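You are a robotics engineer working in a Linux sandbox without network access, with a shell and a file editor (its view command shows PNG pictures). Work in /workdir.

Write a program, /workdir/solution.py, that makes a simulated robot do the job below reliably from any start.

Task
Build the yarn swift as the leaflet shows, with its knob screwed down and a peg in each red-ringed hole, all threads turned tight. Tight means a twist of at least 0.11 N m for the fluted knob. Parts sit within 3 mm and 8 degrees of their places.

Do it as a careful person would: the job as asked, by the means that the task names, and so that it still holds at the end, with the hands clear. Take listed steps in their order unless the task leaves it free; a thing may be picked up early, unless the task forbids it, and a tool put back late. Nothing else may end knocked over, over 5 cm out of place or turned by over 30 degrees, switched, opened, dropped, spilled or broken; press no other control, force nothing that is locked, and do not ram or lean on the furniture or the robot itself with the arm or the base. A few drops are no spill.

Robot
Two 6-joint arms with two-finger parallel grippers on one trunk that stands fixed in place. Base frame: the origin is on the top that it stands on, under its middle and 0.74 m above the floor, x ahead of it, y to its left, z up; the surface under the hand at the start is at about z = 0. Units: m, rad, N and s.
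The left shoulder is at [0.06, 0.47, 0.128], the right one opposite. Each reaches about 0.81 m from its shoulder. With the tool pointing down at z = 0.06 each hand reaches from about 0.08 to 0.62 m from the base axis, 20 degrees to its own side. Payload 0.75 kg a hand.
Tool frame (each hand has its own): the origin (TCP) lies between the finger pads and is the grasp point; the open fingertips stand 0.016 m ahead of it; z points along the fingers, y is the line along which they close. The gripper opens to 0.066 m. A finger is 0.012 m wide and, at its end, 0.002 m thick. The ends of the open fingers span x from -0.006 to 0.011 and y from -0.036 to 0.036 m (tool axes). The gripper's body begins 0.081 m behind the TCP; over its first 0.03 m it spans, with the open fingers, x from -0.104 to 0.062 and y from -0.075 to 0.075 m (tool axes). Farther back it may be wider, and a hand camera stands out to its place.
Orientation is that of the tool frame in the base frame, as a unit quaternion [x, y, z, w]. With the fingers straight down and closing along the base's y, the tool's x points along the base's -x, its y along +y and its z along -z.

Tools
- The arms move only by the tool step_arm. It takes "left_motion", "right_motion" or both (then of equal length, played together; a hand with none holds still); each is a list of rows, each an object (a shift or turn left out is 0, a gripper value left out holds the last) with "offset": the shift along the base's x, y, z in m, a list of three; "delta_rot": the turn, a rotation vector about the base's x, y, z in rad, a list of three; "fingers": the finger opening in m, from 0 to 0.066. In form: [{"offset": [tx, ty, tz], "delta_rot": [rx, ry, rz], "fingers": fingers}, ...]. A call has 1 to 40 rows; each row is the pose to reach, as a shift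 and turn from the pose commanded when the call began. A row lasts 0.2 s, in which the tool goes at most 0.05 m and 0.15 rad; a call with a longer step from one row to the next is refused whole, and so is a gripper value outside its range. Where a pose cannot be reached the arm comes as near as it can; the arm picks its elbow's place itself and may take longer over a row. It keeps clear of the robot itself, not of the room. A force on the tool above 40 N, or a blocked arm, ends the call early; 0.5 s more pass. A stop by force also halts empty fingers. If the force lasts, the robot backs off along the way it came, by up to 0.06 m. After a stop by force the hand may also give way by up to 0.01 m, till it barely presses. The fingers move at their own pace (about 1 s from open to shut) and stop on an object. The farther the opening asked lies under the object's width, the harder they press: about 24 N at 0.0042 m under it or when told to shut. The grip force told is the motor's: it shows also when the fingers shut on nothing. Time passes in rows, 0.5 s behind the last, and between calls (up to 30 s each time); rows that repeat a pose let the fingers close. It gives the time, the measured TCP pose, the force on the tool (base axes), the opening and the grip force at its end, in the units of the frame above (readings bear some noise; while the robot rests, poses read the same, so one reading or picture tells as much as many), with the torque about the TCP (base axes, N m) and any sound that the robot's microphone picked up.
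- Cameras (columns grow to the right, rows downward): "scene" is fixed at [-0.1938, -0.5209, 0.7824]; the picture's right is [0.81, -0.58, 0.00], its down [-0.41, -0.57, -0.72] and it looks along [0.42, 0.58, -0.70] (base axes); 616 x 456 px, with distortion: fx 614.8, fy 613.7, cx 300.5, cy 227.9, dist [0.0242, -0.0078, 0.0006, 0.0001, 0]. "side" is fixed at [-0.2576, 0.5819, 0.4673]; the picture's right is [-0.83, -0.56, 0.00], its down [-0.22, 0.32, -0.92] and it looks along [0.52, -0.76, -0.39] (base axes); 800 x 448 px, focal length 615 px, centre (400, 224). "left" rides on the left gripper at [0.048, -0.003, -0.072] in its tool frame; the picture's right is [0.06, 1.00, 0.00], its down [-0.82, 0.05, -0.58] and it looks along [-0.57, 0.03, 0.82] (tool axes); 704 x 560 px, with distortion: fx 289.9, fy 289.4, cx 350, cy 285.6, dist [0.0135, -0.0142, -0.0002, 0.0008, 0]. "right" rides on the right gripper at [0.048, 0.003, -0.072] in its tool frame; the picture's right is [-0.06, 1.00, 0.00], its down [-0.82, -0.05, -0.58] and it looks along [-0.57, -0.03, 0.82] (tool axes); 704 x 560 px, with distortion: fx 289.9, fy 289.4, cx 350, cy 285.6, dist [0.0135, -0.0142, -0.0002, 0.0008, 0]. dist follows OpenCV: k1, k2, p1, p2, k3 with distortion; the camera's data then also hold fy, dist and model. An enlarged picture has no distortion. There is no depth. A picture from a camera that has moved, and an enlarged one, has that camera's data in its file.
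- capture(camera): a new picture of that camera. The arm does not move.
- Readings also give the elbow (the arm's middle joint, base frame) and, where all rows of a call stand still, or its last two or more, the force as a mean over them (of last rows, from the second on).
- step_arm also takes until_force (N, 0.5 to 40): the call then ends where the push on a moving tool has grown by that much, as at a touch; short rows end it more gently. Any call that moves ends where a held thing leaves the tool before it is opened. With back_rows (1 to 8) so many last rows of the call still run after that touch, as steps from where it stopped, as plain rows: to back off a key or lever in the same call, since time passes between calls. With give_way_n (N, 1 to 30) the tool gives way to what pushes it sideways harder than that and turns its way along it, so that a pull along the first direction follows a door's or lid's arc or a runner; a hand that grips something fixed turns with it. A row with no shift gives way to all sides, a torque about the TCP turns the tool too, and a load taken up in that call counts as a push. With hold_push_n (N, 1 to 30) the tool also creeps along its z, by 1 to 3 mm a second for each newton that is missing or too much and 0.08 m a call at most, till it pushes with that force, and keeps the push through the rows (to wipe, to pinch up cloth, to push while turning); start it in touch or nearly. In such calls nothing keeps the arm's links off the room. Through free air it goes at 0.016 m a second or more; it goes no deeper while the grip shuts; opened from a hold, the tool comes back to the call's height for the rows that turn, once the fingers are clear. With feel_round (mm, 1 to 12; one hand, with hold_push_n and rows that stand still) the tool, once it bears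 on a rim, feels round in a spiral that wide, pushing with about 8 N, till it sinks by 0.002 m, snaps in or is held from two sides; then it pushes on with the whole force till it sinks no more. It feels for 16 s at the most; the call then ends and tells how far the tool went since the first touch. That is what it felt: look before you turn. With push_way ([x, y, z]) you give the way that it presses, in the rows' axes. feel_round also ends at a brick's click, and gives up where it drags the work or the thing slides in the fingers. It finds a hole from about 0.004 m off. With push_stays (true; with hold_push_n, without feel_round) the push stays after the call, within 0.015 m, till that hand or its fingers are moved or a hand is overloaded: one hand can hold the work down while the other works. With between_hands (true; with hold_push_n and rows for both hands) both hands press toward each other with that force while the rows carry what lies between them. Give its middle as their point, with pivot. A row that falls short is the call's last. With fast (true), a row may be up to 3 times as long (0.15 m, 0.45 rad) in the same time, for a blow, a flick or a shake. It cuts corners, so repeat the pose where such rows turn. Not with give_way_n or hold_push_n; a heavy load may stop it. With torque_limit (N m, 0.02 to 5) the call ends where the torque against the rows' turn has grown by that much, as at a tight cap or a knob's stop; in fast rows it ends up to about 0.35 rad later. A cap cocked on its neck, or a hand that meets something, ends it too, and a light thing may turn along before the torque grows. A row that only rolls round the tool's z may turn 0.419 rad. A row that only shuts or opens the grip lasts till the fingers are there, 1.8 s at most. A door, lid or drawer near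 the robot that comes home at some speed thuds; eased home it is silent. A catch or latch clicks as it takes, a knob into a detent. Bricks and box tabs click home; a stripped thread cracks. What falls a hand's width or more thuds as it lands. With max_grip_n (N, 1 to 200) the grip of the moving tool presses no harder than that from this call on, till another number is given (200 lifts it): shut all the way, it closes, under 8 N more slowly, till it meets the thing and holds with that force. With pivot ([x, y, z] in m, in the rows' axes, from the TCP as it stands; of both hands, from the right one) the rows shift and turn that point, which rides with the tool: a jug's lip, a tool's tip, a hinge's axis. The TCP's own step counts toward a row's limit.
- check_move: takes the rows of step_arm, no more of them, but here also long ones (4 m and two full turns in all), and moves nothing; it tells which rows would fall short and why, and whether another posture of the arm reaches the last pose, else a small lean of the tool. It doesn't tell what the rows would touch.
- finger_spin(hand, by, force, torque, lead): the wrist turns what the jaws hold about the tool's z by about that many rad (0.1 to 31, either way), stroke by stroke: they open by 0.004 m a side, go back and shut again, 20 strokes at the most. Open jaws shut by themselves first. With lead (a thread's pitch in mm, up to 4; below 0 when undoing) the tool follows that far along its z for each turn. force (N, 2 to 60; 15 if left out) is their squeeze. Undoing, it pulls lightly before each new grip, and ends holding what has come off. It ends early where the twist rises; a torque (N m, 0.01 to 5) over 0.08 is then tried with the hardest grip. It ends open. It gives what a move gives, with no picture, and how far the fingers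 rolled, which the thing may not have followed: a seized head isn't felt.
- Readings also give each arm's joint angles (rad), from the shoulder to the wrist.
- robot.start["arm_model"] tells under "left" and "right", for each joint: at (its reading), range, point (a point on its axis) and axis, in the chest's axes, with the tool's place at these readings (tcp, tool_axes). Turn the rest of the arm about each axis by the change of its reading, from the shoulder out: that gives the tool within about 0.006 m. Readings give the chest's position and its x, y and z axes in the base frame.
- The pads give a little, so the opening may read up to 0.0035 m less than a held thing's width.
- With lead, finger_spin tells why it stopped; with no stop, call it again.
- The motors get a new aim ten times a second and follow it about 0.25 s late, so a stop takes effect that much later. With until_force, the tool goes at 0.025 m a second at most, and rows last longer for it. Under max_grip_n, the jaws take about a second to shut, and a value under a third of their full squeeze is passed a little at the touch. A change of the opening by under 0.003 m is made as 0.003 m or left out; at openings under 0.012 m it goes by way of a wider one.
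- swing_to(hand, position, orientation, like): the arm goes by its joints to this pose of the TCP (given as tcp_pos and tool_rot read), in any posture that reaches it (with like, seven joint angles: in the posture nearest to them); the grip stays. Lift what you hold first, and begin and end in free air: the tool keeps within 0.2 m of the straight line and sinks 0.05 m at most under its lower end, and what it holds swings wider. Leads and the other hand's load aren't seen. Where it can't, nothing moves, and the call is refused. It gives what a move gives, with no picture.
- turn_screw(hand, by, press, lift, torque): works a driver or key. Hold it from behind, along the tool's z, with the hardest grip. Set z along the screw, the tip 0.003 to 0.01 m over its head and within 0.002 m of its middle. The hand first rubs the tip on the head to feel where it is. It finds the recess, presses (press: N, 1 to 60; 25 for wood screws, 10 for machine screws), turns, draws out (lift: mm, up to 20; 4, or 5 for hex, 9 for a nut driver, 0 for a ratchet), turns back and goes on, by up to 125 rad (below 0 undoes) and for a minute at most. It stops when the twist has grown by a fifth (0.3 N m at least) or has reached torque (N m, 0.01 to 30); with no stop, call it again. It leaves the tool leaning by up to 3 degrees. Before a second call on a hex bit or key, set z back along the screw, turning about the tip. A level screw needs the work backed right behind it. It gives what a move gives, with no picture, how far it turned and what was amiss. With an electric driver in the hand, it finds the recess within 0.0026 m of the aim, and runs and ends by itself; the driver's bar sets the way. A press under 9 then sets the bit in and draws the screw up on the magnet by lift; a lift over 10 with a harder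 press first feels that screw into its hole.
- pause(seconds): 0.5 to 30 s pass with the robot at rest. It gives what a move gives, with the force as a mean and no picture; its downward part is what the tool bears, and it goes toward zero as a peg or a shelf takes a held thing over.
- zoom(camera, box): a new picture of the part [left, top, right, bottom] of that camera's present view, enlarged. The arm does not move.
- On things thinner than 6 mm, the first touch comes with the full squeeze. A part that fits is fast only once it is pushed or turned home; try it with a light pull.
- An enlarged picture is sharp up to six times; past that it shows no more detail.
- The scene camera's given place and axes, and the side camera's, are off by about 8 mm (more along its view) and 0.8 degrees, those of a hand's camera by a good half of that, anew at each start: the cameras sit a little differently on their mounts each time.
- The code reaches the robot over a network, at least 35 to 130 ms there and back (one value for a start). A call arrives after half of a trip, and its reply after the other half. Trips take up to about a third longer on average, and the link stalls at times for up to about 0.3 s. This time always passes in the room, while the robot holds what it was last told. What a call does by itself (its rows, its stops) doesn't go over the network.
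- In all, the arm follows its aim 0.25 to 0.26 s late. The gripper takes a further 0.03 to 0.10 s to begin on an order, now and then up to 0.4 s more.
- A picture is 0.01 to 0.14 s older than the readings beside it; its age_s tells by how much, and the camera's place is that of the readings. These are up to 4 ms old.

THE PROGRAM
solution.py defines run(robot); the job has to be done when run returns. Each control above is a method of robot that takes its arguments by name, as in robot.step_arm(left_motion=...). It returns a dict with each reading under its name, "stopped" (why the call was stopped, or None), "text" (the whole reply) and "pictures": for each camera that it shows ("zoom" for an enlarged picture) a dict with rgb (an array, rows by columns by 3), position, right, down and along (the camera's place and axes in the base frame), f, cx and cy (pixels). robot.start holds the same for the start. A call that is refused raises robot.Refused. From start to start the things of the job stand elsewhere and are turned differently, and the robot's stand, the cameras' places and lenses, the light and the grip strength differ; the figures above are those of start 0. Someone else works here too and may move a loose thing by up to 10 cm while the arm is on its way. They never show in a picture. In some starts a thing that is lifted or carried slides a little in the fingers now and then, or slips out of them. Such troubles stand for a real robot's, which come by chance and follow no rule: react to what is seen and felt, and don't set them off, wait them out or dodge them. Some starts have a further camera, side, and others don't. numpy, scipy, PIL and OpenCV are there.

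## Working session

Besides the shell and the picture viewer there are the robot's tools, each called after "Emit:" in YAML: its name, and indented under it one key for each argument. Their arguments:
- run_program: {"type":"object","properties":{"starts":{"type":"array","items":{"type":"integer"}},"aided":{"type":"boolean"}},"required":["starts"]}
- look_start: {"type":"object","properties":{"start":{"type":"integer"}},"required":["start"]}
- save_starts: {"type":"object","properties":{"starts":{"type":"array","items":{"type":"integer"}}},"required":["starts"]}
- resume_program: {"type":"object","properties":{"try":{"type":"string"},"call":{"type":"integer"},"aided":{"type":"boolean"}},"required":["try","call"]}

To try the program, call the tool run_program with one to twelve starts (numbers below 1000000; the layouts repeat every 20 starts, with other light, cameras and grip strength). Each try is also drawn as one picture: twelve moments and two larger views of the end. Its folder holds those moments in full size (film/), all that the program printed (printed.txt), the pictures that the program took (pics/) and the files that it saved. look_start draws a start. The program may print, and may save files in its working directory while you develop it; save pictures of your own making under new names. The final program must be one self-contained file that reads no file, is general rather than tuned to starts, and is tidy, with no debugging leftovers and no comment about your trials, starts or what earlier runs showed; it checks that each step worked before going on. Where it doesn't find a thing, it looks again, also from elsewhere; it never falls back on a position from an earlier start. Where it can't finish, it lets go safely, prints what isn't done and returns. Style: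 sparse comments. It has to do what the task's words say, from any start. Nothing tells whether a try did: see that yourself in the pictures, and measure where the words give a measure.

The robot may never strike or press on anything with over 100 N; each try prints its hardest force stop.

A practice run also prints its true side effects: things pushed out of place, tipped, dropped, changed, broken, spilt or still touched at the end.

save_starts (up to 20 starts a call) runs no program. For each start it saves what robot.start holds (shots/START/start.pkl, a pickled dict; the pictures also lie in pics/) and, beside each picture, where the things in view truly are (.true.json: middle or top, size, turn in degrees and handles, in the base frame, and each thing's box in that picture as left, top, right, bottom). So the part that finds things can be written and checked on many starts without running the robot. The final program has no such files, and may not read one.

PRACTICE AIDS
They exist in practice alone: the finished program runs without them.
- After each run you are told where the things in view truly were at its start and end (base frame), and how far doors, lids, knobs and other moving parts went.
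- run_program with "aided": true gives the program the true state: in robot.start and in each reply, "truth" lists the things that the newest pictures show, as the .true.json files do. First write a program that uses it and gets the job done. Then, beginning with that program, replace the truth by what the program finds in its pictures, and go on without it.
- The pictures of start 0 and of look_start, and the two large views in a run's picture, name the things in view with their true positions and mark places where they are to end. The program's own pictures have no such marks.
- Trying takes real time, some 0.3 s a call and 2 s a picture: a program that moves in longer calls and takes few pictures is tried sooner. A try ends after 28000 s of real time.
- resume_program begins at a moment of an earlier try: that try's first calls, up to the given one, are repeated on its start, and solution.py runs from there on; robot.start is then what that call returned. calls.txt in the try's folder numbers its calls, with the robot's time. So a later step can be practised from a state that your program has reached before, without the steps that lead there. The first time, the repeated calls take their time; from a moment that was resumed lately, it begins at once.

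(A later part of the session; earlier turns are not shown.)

```bash
cd /workdir && cat src/f_bench.py src/g_plan.py src/h_job.py
```

```text
from e_hand import *

# ---------------------------------------------------------------- what stands where

LEAFLET = Shape().hull([(x, y, z) for x, z in ((170, 0), (330, 270), (400, 270), (400, 0)) for y in (-290, 290)])
LEAFLET.box((350, -900, 0), (500, 900, 900), False)
STAND = Shape().lathe([(48, 0), (48, 85)]).box((-400, -30, 0), (25, 30, 700), False)
STAND.box((-60, 375, 0), (155, 565, 25), False).box((-60, -565, 0), (155, -375, 25), False)
STAND.box((0, 410, 0), (120, 530, 170), False).box((0, -530, 0), (120, -410, 170), False)
TABLE = Shape().box((-900, -900, -100), (900, 900, 0), False)


class Thing:
    def __init__(self, name, shape, height, width):
        self.name, self.shape, self.height, self.width = name, shape, height, width
        self.T, self.fitted, self.hand = None, False, None

    @property
    def is_bar(self):
        return self.shape in (BROWN, PALE)

    def play(self):
        """How far it may be from where it was last seen."""
        if self.hand:
            return spread((2.5, 0.6, 2), (1.5, 3, 1.5), self.hand.pose, self.hand.pose[:3, 3] - self.T[:3, 3])
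        if self.shape is BOARD:
            return None
        if self.shape is PEG:
            return spread((0.8, 0.8, 1 if self.fitted else 0.1), (1, 1, 0))
        if self.fitted:
            return spread((0.3, 0.3, 0.7), (0.7, 0.7, 2 * self.is_bar))
        if self.is_bar:
            return spread((2, 2, 0.7), (2, 0.3, 1), self.T)
        return spread((2, 2, 0.1), 0)


class Bench:
    def __init__(self, robot):
        self.robot = robot
        self.hands = [Hand(robot, 'left'), Hand(robot, 'right')]
        self.board = Thing('board', BOARD, FELT_Z, 0)
        self.base = Thing('base', BASE, SPINDLE_TOP, 140 * MM)
        self.washer = Thing('washer', WASHER, WASHER_HEIGHT, 30 * MM)
        self.brown = Thing('brown bar', BROWN, BAR_HEIGHT, 26 * MM)
        self.pale = Thing('pale bar', PALE, BAR_HEIGHT, 26 * MM)
        self.knob = Thing('knob', KNOB, KNOB_HEIGHT, 35 * MM)
        self.pegs = [Thing(f'peg {k + 1}', PEG, PEG_HEIGHT, 14 * MM) for k in range(4)]
        self.things = [self.board, self.base, self.washer, self.brown, self.pale, self.knob] + self.pegs

    def items(self):
        items = {thing: Item(thing.shape, thing.T, thing.play(), rides=thing.hand is not None)
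                 for thing in self.things if thing.T is not None}
        for thing, item in items.items():
            if thing.fitted and self.base in items:
                item.parent = items[self.base]
        return items

    def look(self, hand, *focus, loose=None):
        """Fits the hand's picture: corrects the hand's pose, its hold and the things in view."""
        picture = hand.picture()
        if hand.held:
            hand.held.T = hand.pose @ hand.grip
        items = self.items()
        if loose is not None:
            items[focus[0]].loose = loose
        fingers = Item(fingers_shape(hand.width), hand.pose, rides=True, unseen=True)
        fit = Fit([picture], [*items.values(), fingers], hand.camera_spread())
        if hand.held:
            fit.search(items[hand.held])
        fit.search(by=[item for thing, item in items.items() if not thing.hand and (loose is None or thing not in focus)])
        for thing in focus:
            fit.search(items[thing])
        fit.refine()
        tool = fit.camera @ inv(hand.mount)
        lever = np.eye(6)
        lever[:3, 3:] = np.cross(np.eye(3), tool[:3, 3] - fit.camera[:3, 3]).T
        hand.learn(tool, lever @ fit.camera_covariance() @ lever.T)
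        for thing, item in items.items():
            if item.support > 0.5 and item.seen > 20 or item.parent is not None:
                thing.T = item.T
        if hand.held:
            hand.grip = inv(tool) @ items[hand.held].T
            hand.held.T = items[hand.held].T
        self.fit = fit
        return items

    def obstacles(self, *but):
        found = [(thing.shape, inv(thing.T)) for thing in self.things
                 if thing.T is not None and thing.hand is None and thing not in but]
        return found + [(LEAFLET, inv(self.board.T)), (STAND, np.eye(4))]
from f_bench import *

# ---------------------------------------------------------------- planning grasps and ways

TIP = np.array([3, 0, 16]) * MM


def lattice(low, high, step=12):
    axes = [np.linspace(a, b, int(math.ceil((b - a) / step)) + 1) for a, b in zip(low, high)]
    return np.stack(np.meshgrid(*axes), -1).reshape(-1, 3) * MM


BODY = np.vstack([lattice((-24, -78, -75), (24, 78, -75)), lattice((-24, -78, -102), (24, 78, -102), 26),
                  lattice((30, -11, -88), (66, 11, -66)), lattice((-118, -28, -110), (-30, 28, -110), 15),
                  lattice((-118, -28, -148), (-118, 28, -148), 28), lattice((-40, -40, -230), (40, 40, -130), 50)])
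FINGER = np.vstack([lattice((x0, y0, z), (x1, y1, z)) for x0, x1, y0, y1, z in (
    (-3, 9, 0, 2, 16), (-6, 11, 0, 7, 5), (-11, 13, 1, 13, -8), (-18, 17, 4, 20, -24), (-29, 28, 4, 26, -42),
    (-24, 24, 5, 28, -60))])
HULLS = {WASHER: lattice((-12, -12, 0), (12, 12, 0)), KNOB: lattice((-14, -14, 0), (14, 14, 0), 14),
         PEG: np.vstack([lattice((0, 0, 0), (0, 0, 0)), lattice((-7, -7, 14), (7, 7, 100), 15)]),
         BROWN: lattice((-175, -13, 0), (175, 13, 0), 13), PALE: lattice((-175, -13, 0), (175, 13, 0), 13)}


def hand_points(opening):
    finger = FINGER + EY * opening / 2
    return np.vstack([BODY, finger, finger * [1, -1, 1]])


def clearance(points, obstacles):
    return min(shape.distance(apply(back, points)).min() for shape, back in obstacles)


def grips(thing):
    """Poses of the tool in the part's frame, each with a cost."""
    depth = {WASHER: 1.0, KNOB: 5.0, PEG: 68.0}.get(thing.shape, 3.0) * MM
    pad = min(thing.height - depth, 20 * MM) / 2
    shifts = {BROWN: (-27, 0, 27), PALE: (-38, -29, 29, 38)}.get(thing.shape, (0,))
    for tilt in (0, 10, 20, 30, 40, -10, -20, -30):
        R = rot(-EY * tilt * DEG) @ DOWN
        tip = depth + 5 * MM * abs(math.sin(tilt * DEG))
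        for shift in shifts:
            p = np.array([shift * MM + (depth + pad - tip) * math.tan(tilt * DEG) * 0.7, 0, tip])
            yield pose(p - R @ TIP, R), (tilt / 25) ** 2 * (1 if tilt > 0 else 1.5) + (shift / 40) ** 2


class Planner:
    def __init__(self, bench):
        self.bench = bench

    @staticmethod
    def opening(thing):
        return thing.width + (24 if thing.shape is PEG else 18) * MM

    @staticmethod
    def strain(hand, T, rise):
        """How awkward it is to reach this pose, and as much higher; inf if the arm cannot."""
        stretch = hand.chain.stretch(shifted(T, EZ * rise))
        if stretch > 0.592:
            return math.inf
        low, high = hand.solve(T), hand.solve(shifted(T, EZ * rise))
        if low is None or high is None or abs(low[5]) > 2.8:
            return math.inf
        return (max(stretch - 0.55, 0) / 0.025) ** 2 + (low[5] / 2.5) ** 2

    def crowding(self, T, opening, obstacles, rise):
        points = apply(T, hand_points(opening))
        if points[:, 2].min() < 0.5 * MM:
            return math.inf
        above = points[points[:, 2] > T[2, 3] + 15 * MM]
        free = min(clearance(above, obstacles), clearance(points, obstacles[1:]),
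                   clearance(points + EZ * rise / 2, obstacles[1:]))
        return math.inf if free < 3 * MM else (max(16 * MM - free, 0) / (6 * MM)) ** 2

    def best(self, hand, poses, opening, obstacles, rise):
        """The cheapest of these (tool pose, cost) pairs, as (cost, number)."""
        ranked = sorted((self.strain(hand, T, rise) + cost, k) for k, (T, cost) in enumerate(poses))
        best = (math.inf, None)
        for cost, k in ranked:
            if cost >= best[0]:
                break
            best = min(best, (cost + self.crowding(poses[k][0], opening, obstacles, rise), k), key=lambda b: b[0])
        return best

    @staticmethod
    def alike(thing):
        """Turns about the part's own z that leave it as it is."""
        count = 2 if thing.is_bar else 24
        return [flat_pose((0, 0, 0), 2 * math.pi * k / count) for k in range(count)]

    def transfer(self, thing, goals, rises):
        """The best (cost, hand, grip, pose to take it in, pose to leave it in); goals are (pose, cost) pairs."""
        obstacles, opening = self.bench.obstacles(thing), self.opening(thing)
        starts = [thing.T @ turn for turn in self.alike(thing)]
        goals = [(T @ turn, cost) for T, cost in goals for turn in self.alike(thing)]
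        best = (math.inf,)
        for grip, cost in sorted(grips(thing), key=lambda pair: pair[1]):
            for hand in self.bench.hands:
                if cost >= best[0]:
                    break
                take, i = self.best(hand, [(T @ grip, 0) for T in starts], opening, obstacles, rises[0])
                if cost + take >= best[0]:
                    continue
                leave, k = self.best(hand, [(T @ grip, c) for T, c in goals], thing.width + 10 * MM, obstacles, rises[1])
                if cost + take + leave < best[0]:
                    best = (cost + take + leave, hand, grip, starts[i], goals[k][0])
        return best

    def route(self, hand, goal):
        """Tool poses that lead clear of everything to the goal: up, across and down."""
        start, grip = hand.aimed, hand.grip if hand.held else np.eye(4)
        q0, q1 = hand.aim, hand.solve(goal)
        if q1 is None:
            raise Trouble('out of reach')
        points = hand_points(hand.width)
        if hand.held:
            points = np.vstack([points, apply(grip, HULLS[hand.held.shape])])
        obstacles = self.bench.obstacles() + [(TABLE, np.eye(4))]
        free = lambda T: clearance(apply(T, points), obstacles)
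        ends = min(free(start), free(goal))
        turn = goal[:3, :3] @ start[:3, :3].T
        by_joints = (q1[0] - q0[0]) * hand.chain.axes[0, 2] + (q1[5] - q0[5]) * (hand.chain.frames(q0)[2][5, 2])
        yaw = by_joints + wrap(math.atan2(turn[1, 0] - turn[0, 1], turn[0, 0] + turn[1, 1]) - by_joints)
        best = (-math.inf, None)
        for height in np.arange(min(start[2, 3], goal[2, 3]), 0.25, 0.015):
            A, B = (self.raised(hand, T, height) for T in (start, goal))
            across = [T @ inv(grip) for T in sweep(A @ grip, B @ grip, yaw=yaw)]
            joints = [hand.solve(T) for T in [A] + across]
            if any(q is None for q in joints) or np.abs(np.diff(joints, axis=0)).max() > 0.5:
                continue
            legs = [sweep(a, b, 20 * MM) if norm(gap(a, b)) > MM else [] for a, b in ((start, A), (B, goal))]
            margin = min(min(map(free, across)), min(map(free, legs[0] + legs[1]), default=1) + max(15 * MM - ends, 0))
            best = max(best, (margin, legs[0] + [A] + across + [B] + legs[1]), key=lambda b: b[0])
            if margin > 14 * MM:
                break
        if best[0] < min(5 * MM, ends - MM):
            raise Trouble('no free way')
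        return best[1]

    @staticmethod
    def raised(hand, T, height):
        """T lifted to this height, and drawn toward the shoulder as far as the arm's reach demands."""
        if T[2, 3] >= height:
            return T
        T = shifted(T, EZ * (height - T[2, 3]))
        reach = apply(T, hand.chain.wrist) - hand.chain.shoulder
        excess = norm(reach[:2]) - math.sqrt(0.59 ** 2 - reach[2] ** 2)
        return shifted(T, -unit(reach * [1, 1, 0]) * max(excess, 0))
from g_plan import *

# ---------------------------------------------------------------- the job


class Builder:
    def __init__(self, bench):
        self.bench, self.robot, self.planner = bench, bench.robot, Planner(bench)

    @staticmethod
    def parked(hand):
        return pose([0.28, 0.52 * hand.side, 0.23], DOWN)

    def travel(self, hand, T, **options):
        hand.trim = np.zeros(6)
        hand.follow(self.planner.route(hand, T), **options)

    def park(self, hand):
        self.travel(hand, hand.true(hand.chain.inverse(self.parked(hand))))
        hand.swing(self.parked(hand))

    def calibrate(self, hand):
        board = self.bench.board.T[:3, 3]
        for offset, turn in (((-0.04, 0.20), -0.9), ((-0.06, 0.09), -0.5)):
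            p = np.array([board[0] + offset[0], hand.side * offset[1] + board[1] * 0.5, 0.21])
            self.travel(hand, pose(p, rot(EZ * turn * hand.side) @ rot(-EY * 0.25) @ DOWN))
            self.bench.look(hand)

    def settle(self, hand, T, point, tolerance, tries=8):
        """Hops until the point, given in the tool's frame, rests over its place for T."""
        goal, up = hand.solve(T), hand.solve(shifted(T, EZ * 8 * MM))
        if goal is None or up is None:
            raise Trouble('out of reach')
        up = goal + np.where(up >= goal, 1, -1) * np.maximum(np.abs(up - goal), 0.012)
        for k in range(tries):
            error = apply(hand.pose, point) - apply(T, point)
            if norm(error[:2]) < tolerance * (1 + 0.1 * k) and abs(error[2]) < 2 * MM:
                return True
            if k:
                hand.trim += 0.5 * (goal - hand.q)
            rise = [hand.aim + (up - hand.aim) * s for s in (0.6, 1)]
            hand.play([hand.lead(q) for q in rise + [up + (goal - up) * s for s in (0.35, 0.65, 0.9, 1, 1)]])
        return False

    def take(self, hand, thing, grip, start):
        bench, opening = self.bench, self.planner.opening(thing)
        turn = inv(thing.T) @ start
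        target = lambda: thing.T @ turn @ grip
        over = thing.T[2, 3] + thing.height + 10 * MM - apply(target(), TIP)[2]
        self.travel(hand, shifted(target(), EZ * (over + 25 * MM)), fingers=opening)
        bench.look(hand, thing)
        hand.go(shifted(target(), EZ * over))
        bench.look(hand, thing)
        self.settle(hand, shifted(target(), EZ * over), TIP, 1.0 * MM)
        hand.go(target(), 6 * MM)
        self.level(hand, target())
        hand.set_fingers(0.0)
        thing.T = thing.T @ turn
        hand.held, hand.grip, thing.hand, thing.fitted = thing, inv(hand.pose) @ thing.T, hand, False
        print('took', thing.name, 'width %.1f' % (hand.width / MM), 'err', gap(hand.pose, thing.T @ grip)[:3] / MM)
        hand.go(shifted(hand.aimed, EZ * 25 * MM), 8 * MM)
        bench.look(hand)

    def level(self, hand, T):
        for _ in range(3):
            high = hand.pose[2, 3] - T[2, 3]
            if high < 0.8 * MM:
                return
            hand.go(shifted(hand.aimed, -EZ * min(high, 3 * MM)), 2 * MM)

    def miss(self, hand, goal):
        return hand.held.T[:3, 3] - goal[:3, 3]

    def hover(self, hand, goal):
        """Brings the held part to rest at goal(), judged by the camera."""
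        for _ in range(3):
            T = goal() @ inv(hand.grip)
            hand.go(T, 8 * MM) if norm(gap(T, hand.aimed)) > 12 * MM else None
            self.settle(hand, T, hand.grip[:3, 3], 0.55 * MM)
            self.bench.look(hand)
            miss = self.miss(hand, goal())
            if norm(miss[:2]) < 0.8 * MM and abs(miss[2]) < 2.5 * MM:
                return

    def sink(self, hand, goal, height):
        """Lowers the held part to this height over its place; tells how high it is then."""
        hand.go(shifted(hand.aimed, -EZ * (self.miss(hand, goal())[2] - height)), 3.5 * MM)
        self.bench.look(hand)
        print('  sink', self.miss(hand, goal()) / MM, gap(hand.held.T, goal())[3:] / DEG, hand.force)
        return self.miss(hand, goal())[2]

    def enter(self, hand, goal, mouth):
        """Sets the part on its mate, which it meets at the height mouth over its place, till it goes in."""
        for attempt in range(16):
            aside = heading(2.4 * attempt) * min(0.3 * MM * max(attempt - 1, 0), 1.4 * MM)
            self.hover(hand, lambda: shifted(goal(), aside + EZ * (mouth + 3 * MM)))
            height = self.sink(hand, goal, mouth - 3 * MM)
            if mouth - 1.8 * MM < height < mouth - 0.6 * MM:
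                height = self.sink(hand, goal, height - 2 * MM)
            if height < mouth - 1.8 * MM:
                return
            hand.go(shifted(hand.aimed, EZ * 7 * MM))
        raise Trouble('it does not go in')

    def release(self, hand):
        thing = hand.held
        thing.T = hand.pose @ hand.grip
        hand.set_fingers(thing.width + 10 * MM)
        hand.held = thing.hand = None
```

```bash
cd /workdir && cat dev/harness.py dev/exp.py dev/util.py dev/replay.py dev/logrobot.py; cat mont.py
```

```text
from util import *
from logrobot import Log
import h_job as J
from h_job import *
NAMES={'swift base':'base','thick bearing washer':'washer','brown swift arm':'brown','pale swift arm':'pale','fluted knob':'knob','green felt board':'board'}
def truth_world(b,things):
    for t in things:
        n=NAMES.get(t['name'])
        if n:
            th=getattr(b,n); c=np.array(t['centre']); yaw=t['yaw']*DEG
            if n=='board': th.T=flat_pose([c[0],c[1],0],wrap(yaw+90*DEG,math.pi))
            else: th.T=flat_pose([c[0],c[1],c[2]-th.height/2],yaw)
    for p,h in zip(b.pegs,HOLDERS): p.T=b.board.T@pose(h)
COUNT=[0]
def watch(quiet=False):
    old=Bench.look
    def look(self,hand,*focus,**k):
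        before=hand.pose
        items=old(self,hand,*focus,**k); COUNT[0]+=1
        Image.fromarray(drawfit(self.fit)).save('look%03d.jpg'%COUNT[0],quality=85)
        g=gap(hand.pose,before)
        if not quiet or norm(g[:3])>0.0015: print('look%d %s d=%.1fmm %.1fdeg'%(COUNT[0],hand.name[0],norm(g[:3])*1e3,norm(g[3:])/DEG),' '.join('%s:%.2f'%(t.name[:2]+t.name[-1],i.support) for t,i in items.items() if i.seen>15 or t.hand or t in focus))
        return items
    Bench.look=look
np.set_printoptions(precision=1,suppress=True,linewidth=200)
from harness import *
def plan_take(B,t,goals,rises):
    b=B.bench
    cost,h,grip,start,end=B.planner.transfer(t,goals,rises)
    print('==',t.name,'cost %.1f'%cost,h.name,'tilt %.0f'%(tilt_of(grip@pose(R=DOWN))/DEG),grip[:3,3]/MM,'yaw %.0f %.0f'%(yaw_of(start)/DEG,yaw_of(end)/DEG))
    for o in b.hands:
        if o is not h and norm(o.reading[:3,3]-B.parked(o)[:3,3])>0.03: B.park(o)
    B.take(h,t,grip,start)
    rel=end[:3,3]-b.base.T[:3,3]
    return h,lambda: pose(b.base.T[:3,3]+rel,end[:3,:3])
def begin(robot):
    b=Bench(robot); truth_world(b,robot.start['truth']); B=Builder(b)
    for h in b.hands: h.swing(B.parked(h))
    for h in b.hands: B.calibrate(h); B.park(h)
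    return b,B,lambda z,yaw=0: flat_pose(b.base.T[:3,3]+EZ*z,yaw)
def spiral(h,T,radius,turns=2,deeper=0.002,n=8):
    s=np.arange(1,turns*n+1)/(turns*n)
    return [shifted(T,radius*min(1,0.25+1.1*a)*heading(2*math.pi*turns*a)-EZ*deeper*a) for a in s]+[shifted(T,-EZ*deeper)]
class P(pickle.Pickler):
    def persistent_id(s,o):
        if isinstance(o,Log): return 'robot'
        if isinstance(o,Shape):
            for n,v in vars(J).items():
                if v is o: return n
def checkpoint(B,name):
    B.bench.fit=None
    with open(name+'.ck','wb') as f: P(f).dump(B)
    print('checkpoint',name,'after call',len(B.robot.L)-1)
def restore(robot,fn):
    class U(pickle.Unpickler):
        def persistent_load(s,n): return robot if n=='robot' else getattr(J,n)
    B=U(open(fn,'rb')).load(); b=B.bench
    return b,B,lambda z,yaw=0: flat_pose(b.base.T[:3,3]+EZ*z,yaw)
def put(B,t,goals,rises,mouth,stops=(0.001,)):
    b=B.bench; h,goal=plan_take(B,t,goals,rises)
    B.travel(h,shifted(goal(),EZ*(mouth+0.012))@inv(h.grip)); b.look(h)
    B.enter(h,goal,mouth)
    for z in stops: B.sink(h,goal,z)
    B.release(h); t.fitted=True
    t.T=pose(goal()[:3,3],t.T[:3,:3]); h.go(shifted(h.aimed,EZ*0.05)); b.look(h,t,loose=spread((.3,.3,8),(2,2,4*t.is_bar))); print('rests',gap(t.T,goal())[:3]/MM,gap(t.T,goal())[3:]/DEG)
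    return h
import sys,json,pickle,glob,os; sys.path[:0]=['/workdir/src','/workdir/dev']
from d_fit import *
from PIL import Image
np.set_printoptions(precision=4,suppress=True,linewidth=200)
def load(fn):
    d=json.load(open(fn[:-4]+'.json')); d['rgb']=np.array(Image.open(fn).convert('RGB')); return Picture(d)
def visible(pic,items,k,px=6):
    sh,T=items[k]
    eye=apply(inv(T),pic.pose[:3,3])
    P,Tn,cv=sh.edges(eye,px*norm(eye)/pic.f[0])
    W=apply(T,P); uv=pic.project(W); ok=pic.inside(uv)
    for s2,T2 in items:
        I=inv(T2); ok[ok]&=~s2.hides(apply(I,W[ok]),apply(I,pic.pose[:3,3]))
    return P[ok],Tn[ok],cv[ok]
def draw(pic,items,scale=1,px=6):
    im=cv2.resize(pic.rgb,None,fx=scale,fy=scale,interpolation=cv2.INTER_CUBIC)
    for k in range(len(items)):
        P,_,_=visible(pic,items,k,px)
        for u in pic.project(apply(items[k][1],P)):
            cv2.circle(im,tuple(int(round(16*((x+0.5)*scale-0.5))) for x in u),12,(0,255,255),-1,cv2.LINE_AA,4)
    return im
def save(fn,ims,cols=2,scale=1):
    ims=[cv2.resize(i,None,fx=scale,fy=scale,interpolation=cv2.INTER_AREA) if scale!=1 else i for i in ims]
    h=max(i.shape[0] for i in ims);w=max(i.shape[1] for i in ims)
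    W=np.zeros((h*((len(ims)+cols-1)//cols),w*cols,3),np.uint8)
    for k,i in enumerate(ims): W[k//cols*h:k//cols*h+i.shape[0],k%cols*w:k%cols*w+i.shape[1]]=i
    Image.fromarray(W).save(fn)
def rd(r,h): return pose(r[h+'_tcp_pos'],Rotation.from_quat(r[h+'_tool_rot']).as_matrix())
def runpics(run):
    """[(log index, Picture, last readings)]"""
    L=pickle.load(open(run+'/log.pkl','rb'))
    fs=[f for f in sorted(glob.glob(run+'/pics/*.png'),key=lambda f:int(os.path.basename(f).split('_')[0])) if not os.path.basename(f).startswith('000')]
    out=[];last=L[0][2]
    for i,(name,k,r) in enumerate(L):
        if 'left_tcp_pos' in r: last=r
        if i and r['pictures']: out.append((i,fs[len(out)],k,last))
    return out
def mount(h):
    s=1 if h=='left' else -1
    u,_,vt=np.linalg.svd(np.array([[0.06*s,1,0],[-0.82,0.05*s,-0.58],[-0.57,0.03*s,0.82]]).T)
    return pose([0.048,-0.003*s,-0.072],u@vt)

def drawfit(fit,k=0,scale=1,px=6):
    pic=fit.pictures[k]
    im=cv2.resize(pic.rgb,None,fx=scale,fy=scale,interpolation=cv2.INTER_CUBIC)
    uv,n,own,J=fit.samples(pic,px)
    for u in uv: cv2.circle(im,tuple(int(round(16*((x+0.5)*scale-0.5))) for x in u),12,(0,255,255),-1,cv2.LINE_AA,4)
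    return im
def world0():
    it=[(BASE,flat_pose([0.25,0,0.009])),(WASHER,flat_pose([0.2471,0.1041,0.009])),(BROWN,flat_pose([0.135,0,0.009],-90*DEG)),
        (PALE,flat_pose([0.3602,-0.0423,0.009],93*DEG+0.0045)),(KNOB,flat_pose([0.2847,-0.1565,0.009])),(BOARD,flat_pose([0.26,0,0]))]
    return it+[(PEG,flat_pose(np.array([0.26,0,0])+h)) for h in HOLDERS]
MOUNT=pickle.load(open('/workdir/dev/mount.pkl','rb')) if os.path.exists('/workdir/dev/mount.pkl') else None
def truemount(start,h):
    d=pickle.load(open(f'/workdir/shots/{start}/start.pkl','rb')); pic=Picture(d['pictures'][h]); pic.pose=MOUNT[h]
    return Fit([pic],[Item(fingers_shape(d[h+'_gripper_width']),np.eye(4))],spread(4,0.35)).search().refine().camera
"""Replays a logged run against solution.py, as long as the calls are the same."""
import sys,os; sys.path[:0]=['/workdir','/workdir/src','/workdir/dev']
from util import *
class End(BaseException): pass
class Replay:
    class Refused(Exception): pass
    def __init__(s,run):
        s.L=pickle.load(open(run+'/log.pkl','rb')); s.k=0
        fs=sorted(glob.glob(run+'/pics/*.png'),key=lambda f:int(os.path.basename(f).split('_')[0]))
        s.files=[f for f in fs if not os.path.basename(f).startswith('000')]; s.n=0
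        s.start=s.L[0][2]
        for c,p in s.start['pictures'].items(): p['rgb']=np.array(Image.open(f'{run}/pics/000_{c}.png').convert('RGB'))
    def __getattr__(s,name):
        def f(**k):
            s.k+=1
            if s.k>=len(s.L) or s.L[s.k][0]!=name: raise End(f'call {s.k}: {name}')
            r=s.L[s.k][2]
            for c,p in r['pictures'].items(): p['rgb']=np.array(Image.open(s.files[s.n]).convert('RGB')); s.n+=1
            return r
        return f
def replay(run):
    run=os.path.abspath(run); import solution
    os.makedirs('/tmp/replay',exist_ok=True); os.chdir('/tmp/replay')
    try: solution.run(Replay(run))
    except End as e: print('replay ended',e)
if __name__=='__main__': replay(sys.argv[1])
import pickle,time
class Log:
    def __init__(s,robot):
        s.robot=robot; s.Refused=robot.Refused; s.start=robot.start; s.L=[]; s.add('start',{},robot.start)
    def add(s,name,k,r):
        d={a:b for a,b in r.items() if a!='pictures'}
        d['pictures']={c:{a:b for a,b in p.items() if a!='rgb'} for c,p in r['pictures'].items()}
        s.L.append((name,k,d))
    def __getattr__(s,name):
        def f(**k):
            r=getattr(s.robot,name)(**k); s.add(name,k,r); return r
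        return f
    def save(s): pickle.dump(s.L,open('log.pkl','wb'))
import sys
from PIL import Image, ImageDraw
def mont(out,files,cols=2,scale=1.0):
    ims=[Image.open(f).convert('RGB') for f in files]
    w=int(max(i.width for i in ims)*scale);h=int(max(i.height for i in ims)*scale)
    rows=(len(ims)+cols-1)//cols
    W=Image.new('RGB',(w*cols,h*rows))
    for k,i in enumerate(ims):
        i=i.resize((int(i.width*scale),int(i.height*scale)),Image.LANCZOS)
        ImageDraw.Draw(i).text((3,3),'/'.join(files[k].split('/')[-3:]),fill=(255,0,255))
        W.paste(i,((k%cols)*w,(k//cols)*h))
    W.save(out)
if __name__=='__main__':
    mont(sys.argv[1],sys.argv[4:],int(sys.argv[2]),float(sys.argv[3]))
```

```bash
cd /workdir && ls runs/018_start0 runs/018_start0/film | head -100; cat runs/018_start0/printed.txt; cat runs/018_start0/calls.txt | head -150
```

```text
runs/018_start0:
bars.ck
calls.txt
film
film.png
log.pkl
look001.jpg
look002.jpg
look003.jpg
look004.jpg
look005.jpg
look006.jpg
look007.jpg
look008.jpg
look009.jpg
look010.jpg
look011.jpg
look012.jpg
look013.jpg
look014.jpg
look015.jpg
look016.jpg
look017.jpg
look018.jpg
look019.jpg
look020.jpg
look021.jpg
look022.jpg
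look023.jpg
look024.jpg
look025.jpg
look026.jpg
look027.jpg
look028.jpg
look029.jpg
pics
printed.txt
solution.py

runs/018_start0/film:
00_0s.png
01_19s.png
02_34s.png
03_50s.png
04_66s.png
05_86s.png
06_92s.png
07_106s.png
08_119s.png
09_135s.png
10_152s.png
11_163s.png
look1 l d=4.3mm 2.9deg bod:0.97 bae:0.90 war:0.97 brr:0.90 par:0.97 knb:0.67 pe1:1.00 pe2:0.83 pe4:0.82
look3 r d=3.5mm 2.2deg bod:0.91 bae:0.84 brr:0.83 par:0.94 knb:0.72 pe2:0.80 pe3:0.82 pe4:0.78
look4 r d=2.5mm 0.4deg bod:0.97 bae:0.89 war:0.93 brr:0.94 par:0.96 knb:0.75 pe4:0.73
== washer cost 3.9 left tilt 0 [ 3.  0. 17.] yaw -83 -90
took washer width 29.0 err [-1.7  0.5 -0.4]
look8 l d=1.5mm 0.1deg bod:0.93 bae:0.95 war:0.99 brr:0.94 par:0.99 knb:0.93 pe3:0.82 pe4:0.84
  sink [-0.1  0.4 32.2] [ 0.  -0.2  0. ] [ 0.5 -0.3  1.6]
  sink [-0.5 -0.2  2.3] [ 0.2 -0.3 -0. ] [-0.1 -0.2  1. ]
rests [-0.3 -0.   0.1] [-0.2 -1.4 -0. ]
== brown bar cost 1.5 right tilt 0 [-24.   0.  19.] yaw 90 45
look13 r d=1.8mm 0.2deg bod:0.94 bae:0.96 brr:0.92 pe1:0.67
took brown bar width 25.2 err [-1.  -1.3 -1.8]
  sink [-0.4 -0.4 25.2] [0.2 0.2 0.1] [ 1.1 -0.5  0.9]
  sink [ 0.  -0.1 16.8] [ 0.4 -0.1  0.1] [ 0.  -2.1  6.9]
rests [-0.2 -0.3 17.2] [-2.2  0.3  0. ]
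== pale bar cost 1.8 right tilt 10 [-37.1   0.   20.1] yaw 93 135
took pale bar width 25.2 err [-1.5 -1.1 -2.5]
  sink [ 0.3  0.3 18. ] [-0.  -0.2  0. ] [0.8 0.4 0.8]
  sink [ 0.   0.3 16.2] [0.9 0.5 0.4] [ 1.2 -2.4  7.6]
  sink [ 0.3  0.5 17.3] [4.5 4.  1.5] [-0.5 -4.5 11.6]
rests [-0.  -0.1 15.8] [ 0.7 -0.3  3.4]
checkpoint bars after call 85
1 2.6 s swing_to
2 4.0 s swing_to
3 8.9 s step_arm
4 8.9 s capture
5 11.9 s step_arm
6 12.0 s capture
7 18.6 s step_arm
8 19.4 s swing_to
9 24.2 s step_arm
10 24.3 s capture
11 27.2 s step_arm
12 27.3 s capture
13 33.7 s step_arm
14 34.5 s swing_to
15 43.8 s step_arm
16 43.9 s capture
17 45.7 s step_arm
18 45.7 s capture
19 48.1 s step_arm
20 49.9 s step_arm
21 51.2 s step_arm
22 53.2 s step_arm
23 53.3 s capture
24 57.8 s step_arm
25 57.8 s capture
26 60.2 s step_arm
27 60.3 s capture
28 62.0 s step_arm
29 62.1 s capture
30 65.9 s step_arm
31 66.0 s capture
32 67.6 s step_arm
33 69.3 s step_arm
34 69.4 s capture
35 77.3 s step_arm
36 78.1 s swing_to
37 86.0 s step_arm
38 86.0 s capture
39 87.8 s step_arm
40 87.8 s capture
41 90.2 s step_arm
42 91.5 s step_arm
43 93.5 s step_arm
44 93.6 s capture
45 99.1 s step_arm
46 99.2 s capture
47 101.6 s step_arm
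48 103.5 s step_arm
49 105.5 s step_arm
50 105.6 s capture
51 107.6 s step_arm
52 107.7 s capture
53 109.9 s step_arm
54 109.9 s capture
55 112.7 s step_arm
56 114.5 s step_arm
57 114.6 s capture
58 119.2 s step_arm
59 119.2 s capture
60 121.0 s step_arm
61 121.0 s capture
62 123.4 s step_arm
63 125.4 s step_arm
64 126.8 s step_arm
65 128.8 s step_arm
66 128.8 s capture
67 134.7 s step_arm
68 134.7 s capture
69 136.7 s step_arm
70 138.7 s step_arm
71 140.7 s step_arm
72 140.8 s capture
73 142.5 s step_arm
74 142.6 s capture
75 144.6 s step_arm
76 144.7 s capture
77 146.9 s step_arm
78 146.9 s capture
79 149.8 s step_arm
80 151.6 s step_arm
81 151.7 s capture
82 153.7 s step_arm
83 154.5 s swing_to
84 162.2 s step_arm
85 163.0 s swing_to
```

```bash
cd /workdir && python mont.py /tmp/m.png 3 0.7 runs/018_start0/look0{19,20,21,22,23,24,25,26,27}.jpg; python mont.py /tmp/m2.png 3 0.7 runs/018_start0/film/{06,07,08,09,10,11}*.png
```

```text
(no output)
```

View /tmp/m.png

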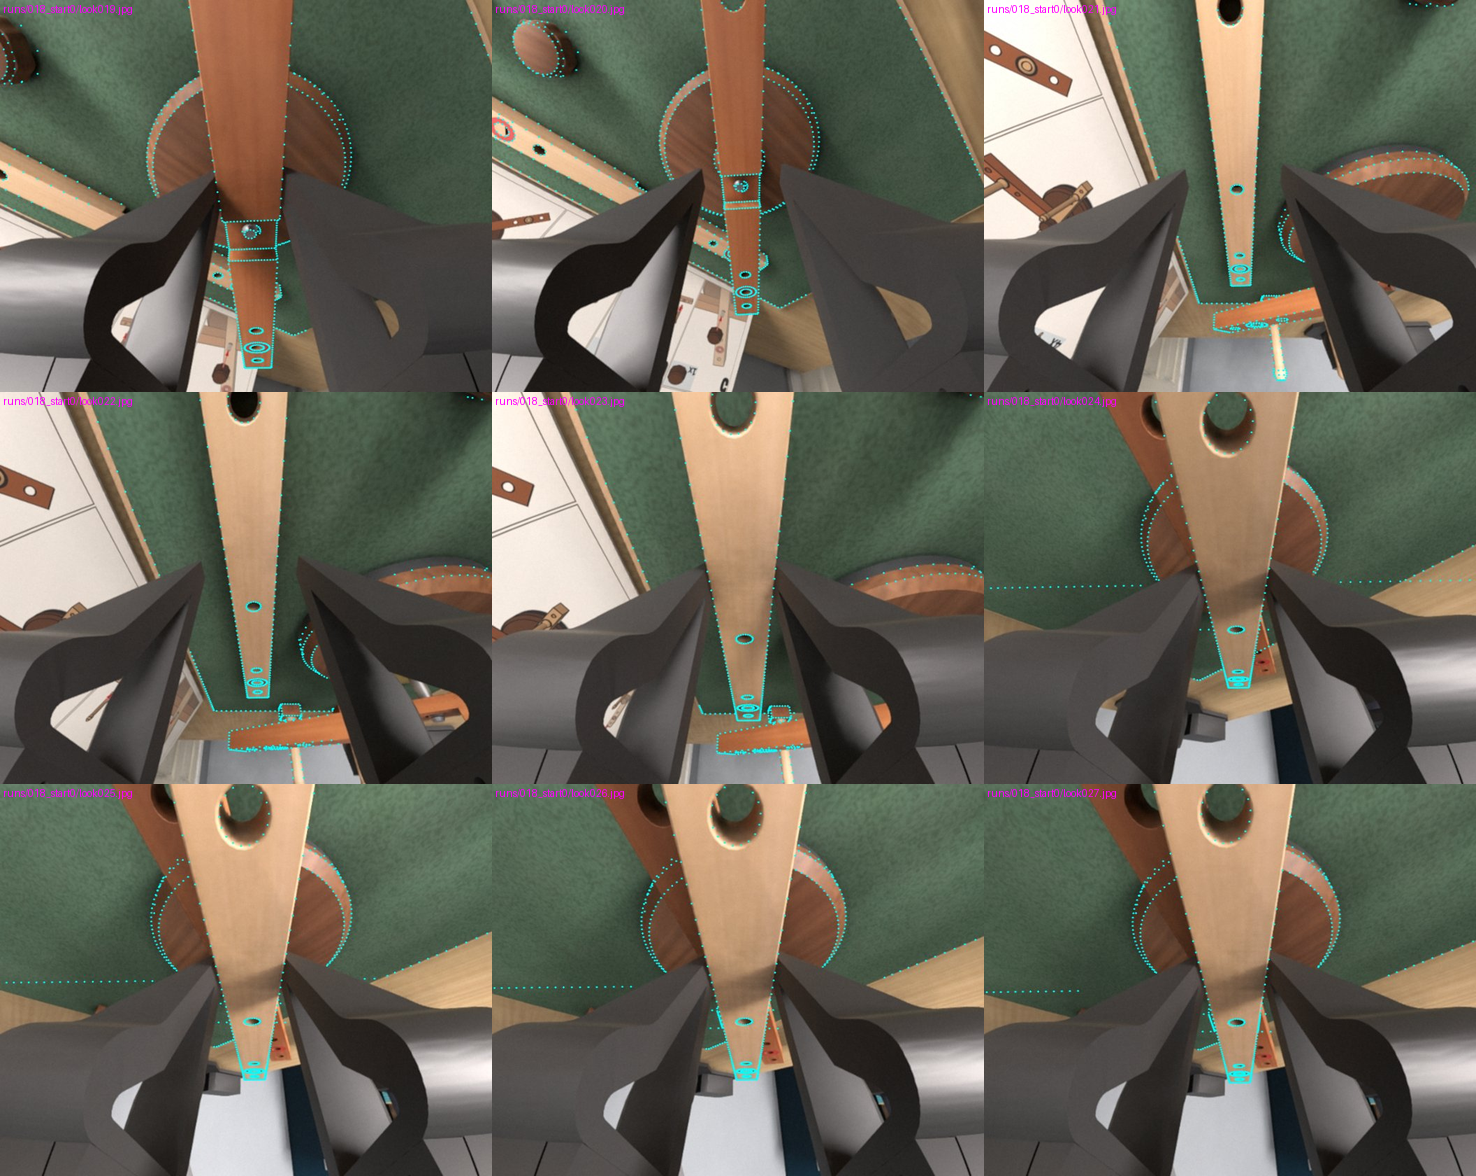

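View /tmp/m2.png

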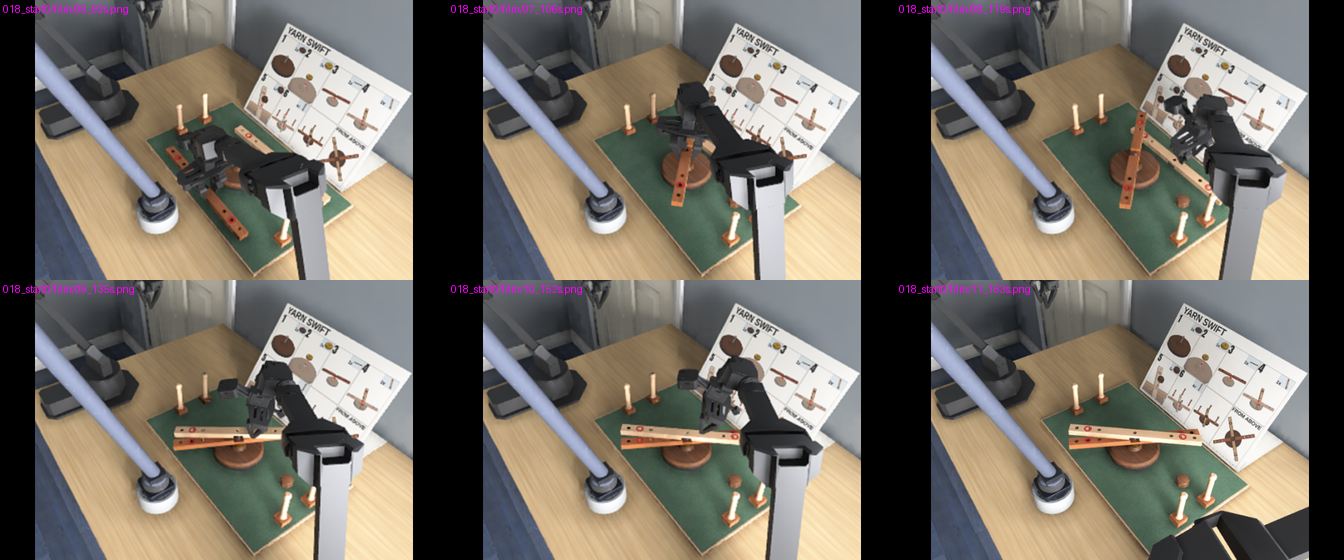

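```bash
cd /workdir && cat runs/018_start2/printed.txt | tail -22; ls runs/018_start2/look* | wc -l; python mont.py /tmp/m.png 4 0.55 $(ls runs/018_start2/look*.jpg | tail -14 | head -12)
```

```text
look3 r d=6.8mm 2.8deg bod:0.99 bae:0.85 brr:0.86 par:0.95 knb:0.80 pe3:0.78 pe4:0.83
== washer cost 5.5 left tilt 10 [ 5.4  0.  17.1] yaw -92 165
took washer width 26.9 err [ 0.2  1.2 -0.2]
look8 l d=3.1mm 0.8deg bod:1.00 bae:0.95 war:0.98 brr:0.97 knb:0.89
  sink [-1.5 -1.6 35.8] [-0.2 -0.   0.1] [0.9 0.4 6.2]
  sink [ 0.5 -1.  34.3] [-0.2  0.  -0.1] [ 0.8 -0.4  0.9]
  sink [ 0.1 -0.  30.7] [-0.2  0.2 -0. ] [ 0.6 -1.5  0.1]
  sink [ 0.3 -0.7  3.5] [0.3 2.9 0. ] [ 0.5 -0.8  0.8]
rests [-0.1 -0.3 -1.2] [1.6 2.5 0.1]
== brown bar cost 1.6 left tilt 0 [-24.   0.  19.] yaw -90 -45
took brown bar width 25.4 err [-0.3  0.1 -1.2]
  sink [ 0.3 -0.4 25.6] [-0.  -0.2  0.1] [-0.3 -1.1 -0.2]
  sink [ 0.6 -0.5 16.7] [ 0.2 -0.1  0.1] [-2.   1.2  7.3]
rests [-0.1 -0.  -0.3] [-0.2  0.2  0. ]
== pale bar cost 3.0 left tilt 20 [-39.4   0.   20.8] yaw -90 -135
took pale bar width 25.4 err [ 1.  -0.  -0.2]
  sink [ 1.1 -0.2 19.7] [ 0.  -0.  -0.1] [-0.6 -1.  -0.3]
  sink [-0.1 -0.  16.3] [0.  0.5 0.3] [-2.2  0.8 -1.5]
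  sink [ 0.2 -0.2 16.1] [-0.5  0.3  0.2] [ 1.6 -0.5  2.7]
  sink [ 0.5 -0.9 16.2] [-1.5  1.9 -0.3] [-0.1  1.6  7.3]
rests [-0.  -0.4 15.8] [ 0.4  0.9 -0.4]
checkpoint bars after call 107
34
```

View /tmp/m.png

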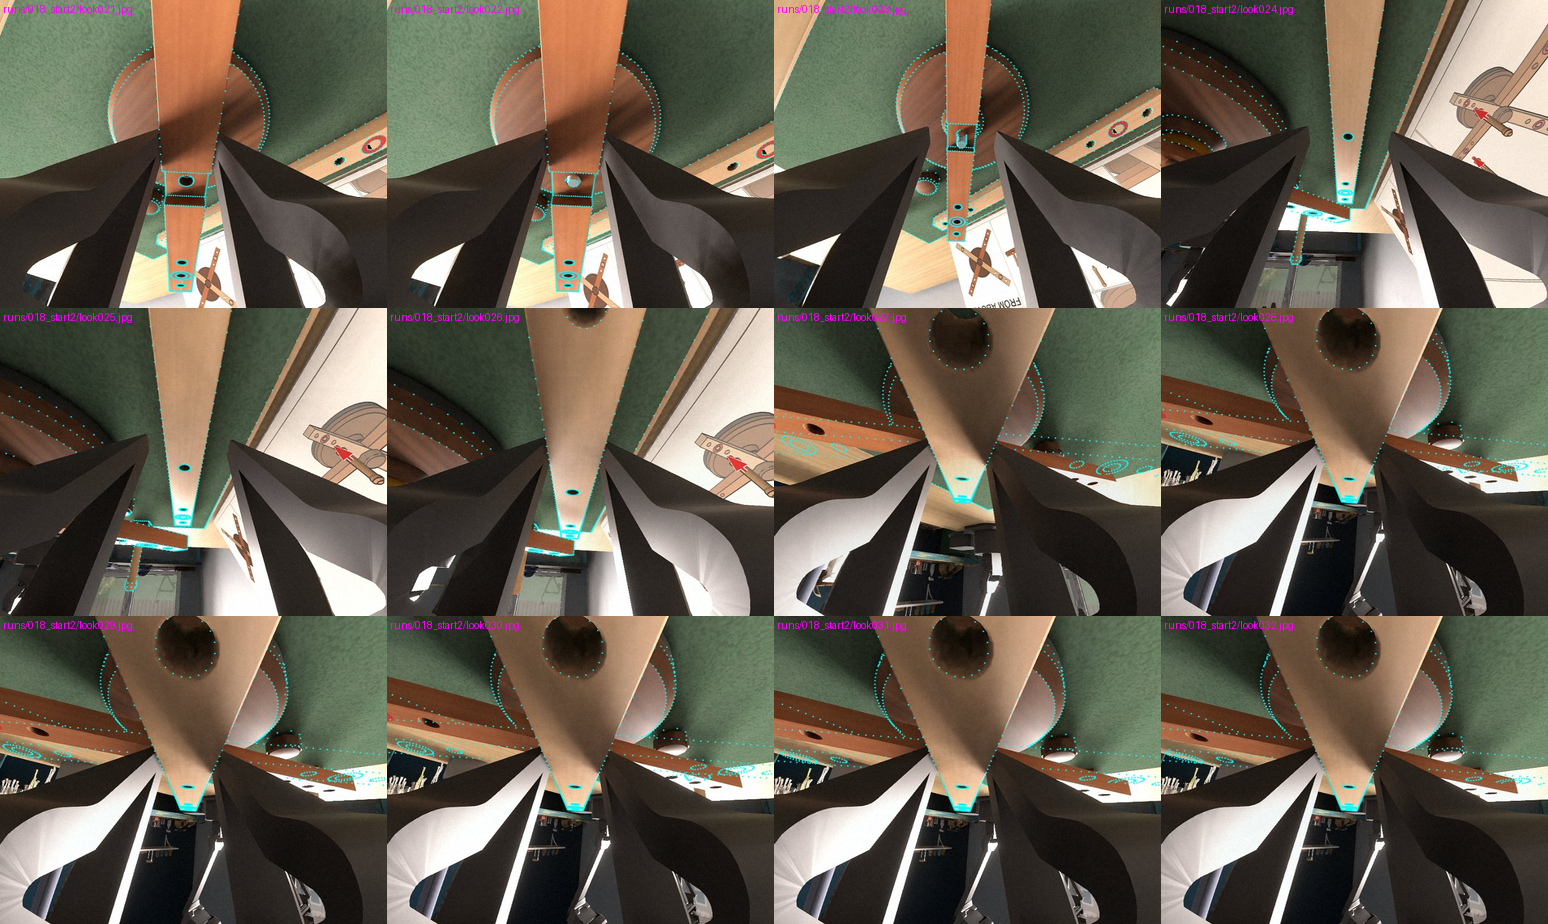

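View /workdir/start0/pics/000_scene.png

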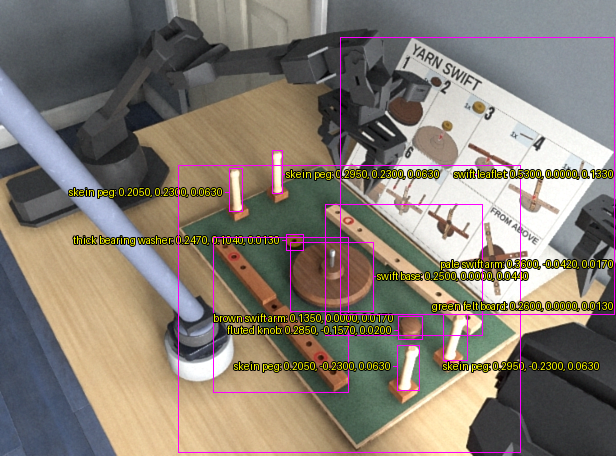

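```bash
cd /workdir && ls pics start0/pics shots/0 shots/0/pics; ls /tmp/*.png | head -50; cat shots/0/pics/*scene*.true.json | head -c 2500
```

```text
pics:
all_scene_a.png
all_scene_b.png
grip.png
m.png

shots/0:
pics
start.pkl

shots/0/pics:
000_left.json
000_left.png
000_left.true.json
000_right.json
000_right.png
000_right.true.json
000_scene.json
000_scene.png
000_scene.true.json
000_side.json
000_side.png
000_side.true.json

start0/pics:
000_left.json
000_left.png
000_right.json
000_right.png
000_scene.json
000_scene.png
000_side.json
000_side.png
/tmp/m.png
/tmp/m1.png
/tmp/m2.png
/tmp/p.png
/tmp/scenes0.png
/tmp/scenes1.png
{"time_s": 0.0, "things": [{"name": "swift base", "centre": [0.25, 0.0, 0.044], "size": [0.14, 0.14, 0.07], "yaw": -90.0, "tilt": 0, "foot_top_z": [0.009, 0.079], "box": [290, 242, 373, 311]}, {"name": "thick bearing washer", "centre": [0.247, 0.104, 0.013], "size": [0.03, 0.03, 0.008], "yaw": 97.0, "tilt": 0, "foot_top_z": [0.009, 0.017], "box": [286, 234, 303, 250]}, {"name": "brown swift arm", "centre": [0.135, 0.0, 0.017], "size": [0.35, 0.026, 0.016], "yaw": -90.0, "tilt": 0, "foot_top_z": [0.009, 0.025], "box": [213, 237, 348, 392]}, {"name": "pale swift arm", "centre": [0.36, -0.042, 0.017], "size": [0.35, 0.026, 0.016], "yaw": 93.0, "tilt": 0, "foot_top_z": [0.009, 0.025], "box": [325, 204, 482, 335]}, {"name": "skein peg", "centre": [0.295, -0.23, 0.063], "size": [0.019, 0.019, 0.104], "yaw": -90.0, "tilt": 0, "foot_top_z": [0.011, 0.115], "box": [443, 314, 467, 360]}, {"name": "skein peg", "centre": [0.295, 0.23, 0.063], "size": [0.019, 0.019, 0.104], "yaw": -90.0, "tilt": 0, "foot_top_z": [0.011, 0.115], "box": [272, 150, 282, 193]}, {"name": "skein peg", "centre": [0.205, -0.23, 0.063], "size": [0.019, 0.019, 0.104], "yaw": -90.0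, "tilt": 0, "foot_top_z": [0.011, 0.115], "box": [397, 345, 419, 390]}, {"name": "skein peg", "centre": [0.205, 0.23, 0.063], "size": [0.019, 0.019, 0.104], "yaw": -90.0, "tilt": 0, "foot_top_z": [0.011, 0.115], "box": [229, 168, 242, 211]}, {"name": "fluted knob", "centre": [0.285, -0.157, 0.02], "size": [0.036, 0.036, 0.021], "yaw": 104.0, "tilt": 0, "foot_top_z": [0.009, 0.03], "box": [398, 316, 422, 339]}, {"name": "green felt board", "centre": [0.26, 0.0, 0.013], "size": [0.52, 0.33, 0.025], "yaw": -90.0, "tilt": 0, "foot_top_z": [0.0, 0.025], "box": [178, 165, 520, 452]}, {"name": "swift leaflet", "centre": [0.53, 0.0, 0.133], "size": [0.42, 0.193, 0.265], "yaw": -90.0, "tilt": 0, "foot_top_z": [0.0, 0.265], "box": [340, 37, 614, 314]}]}
```

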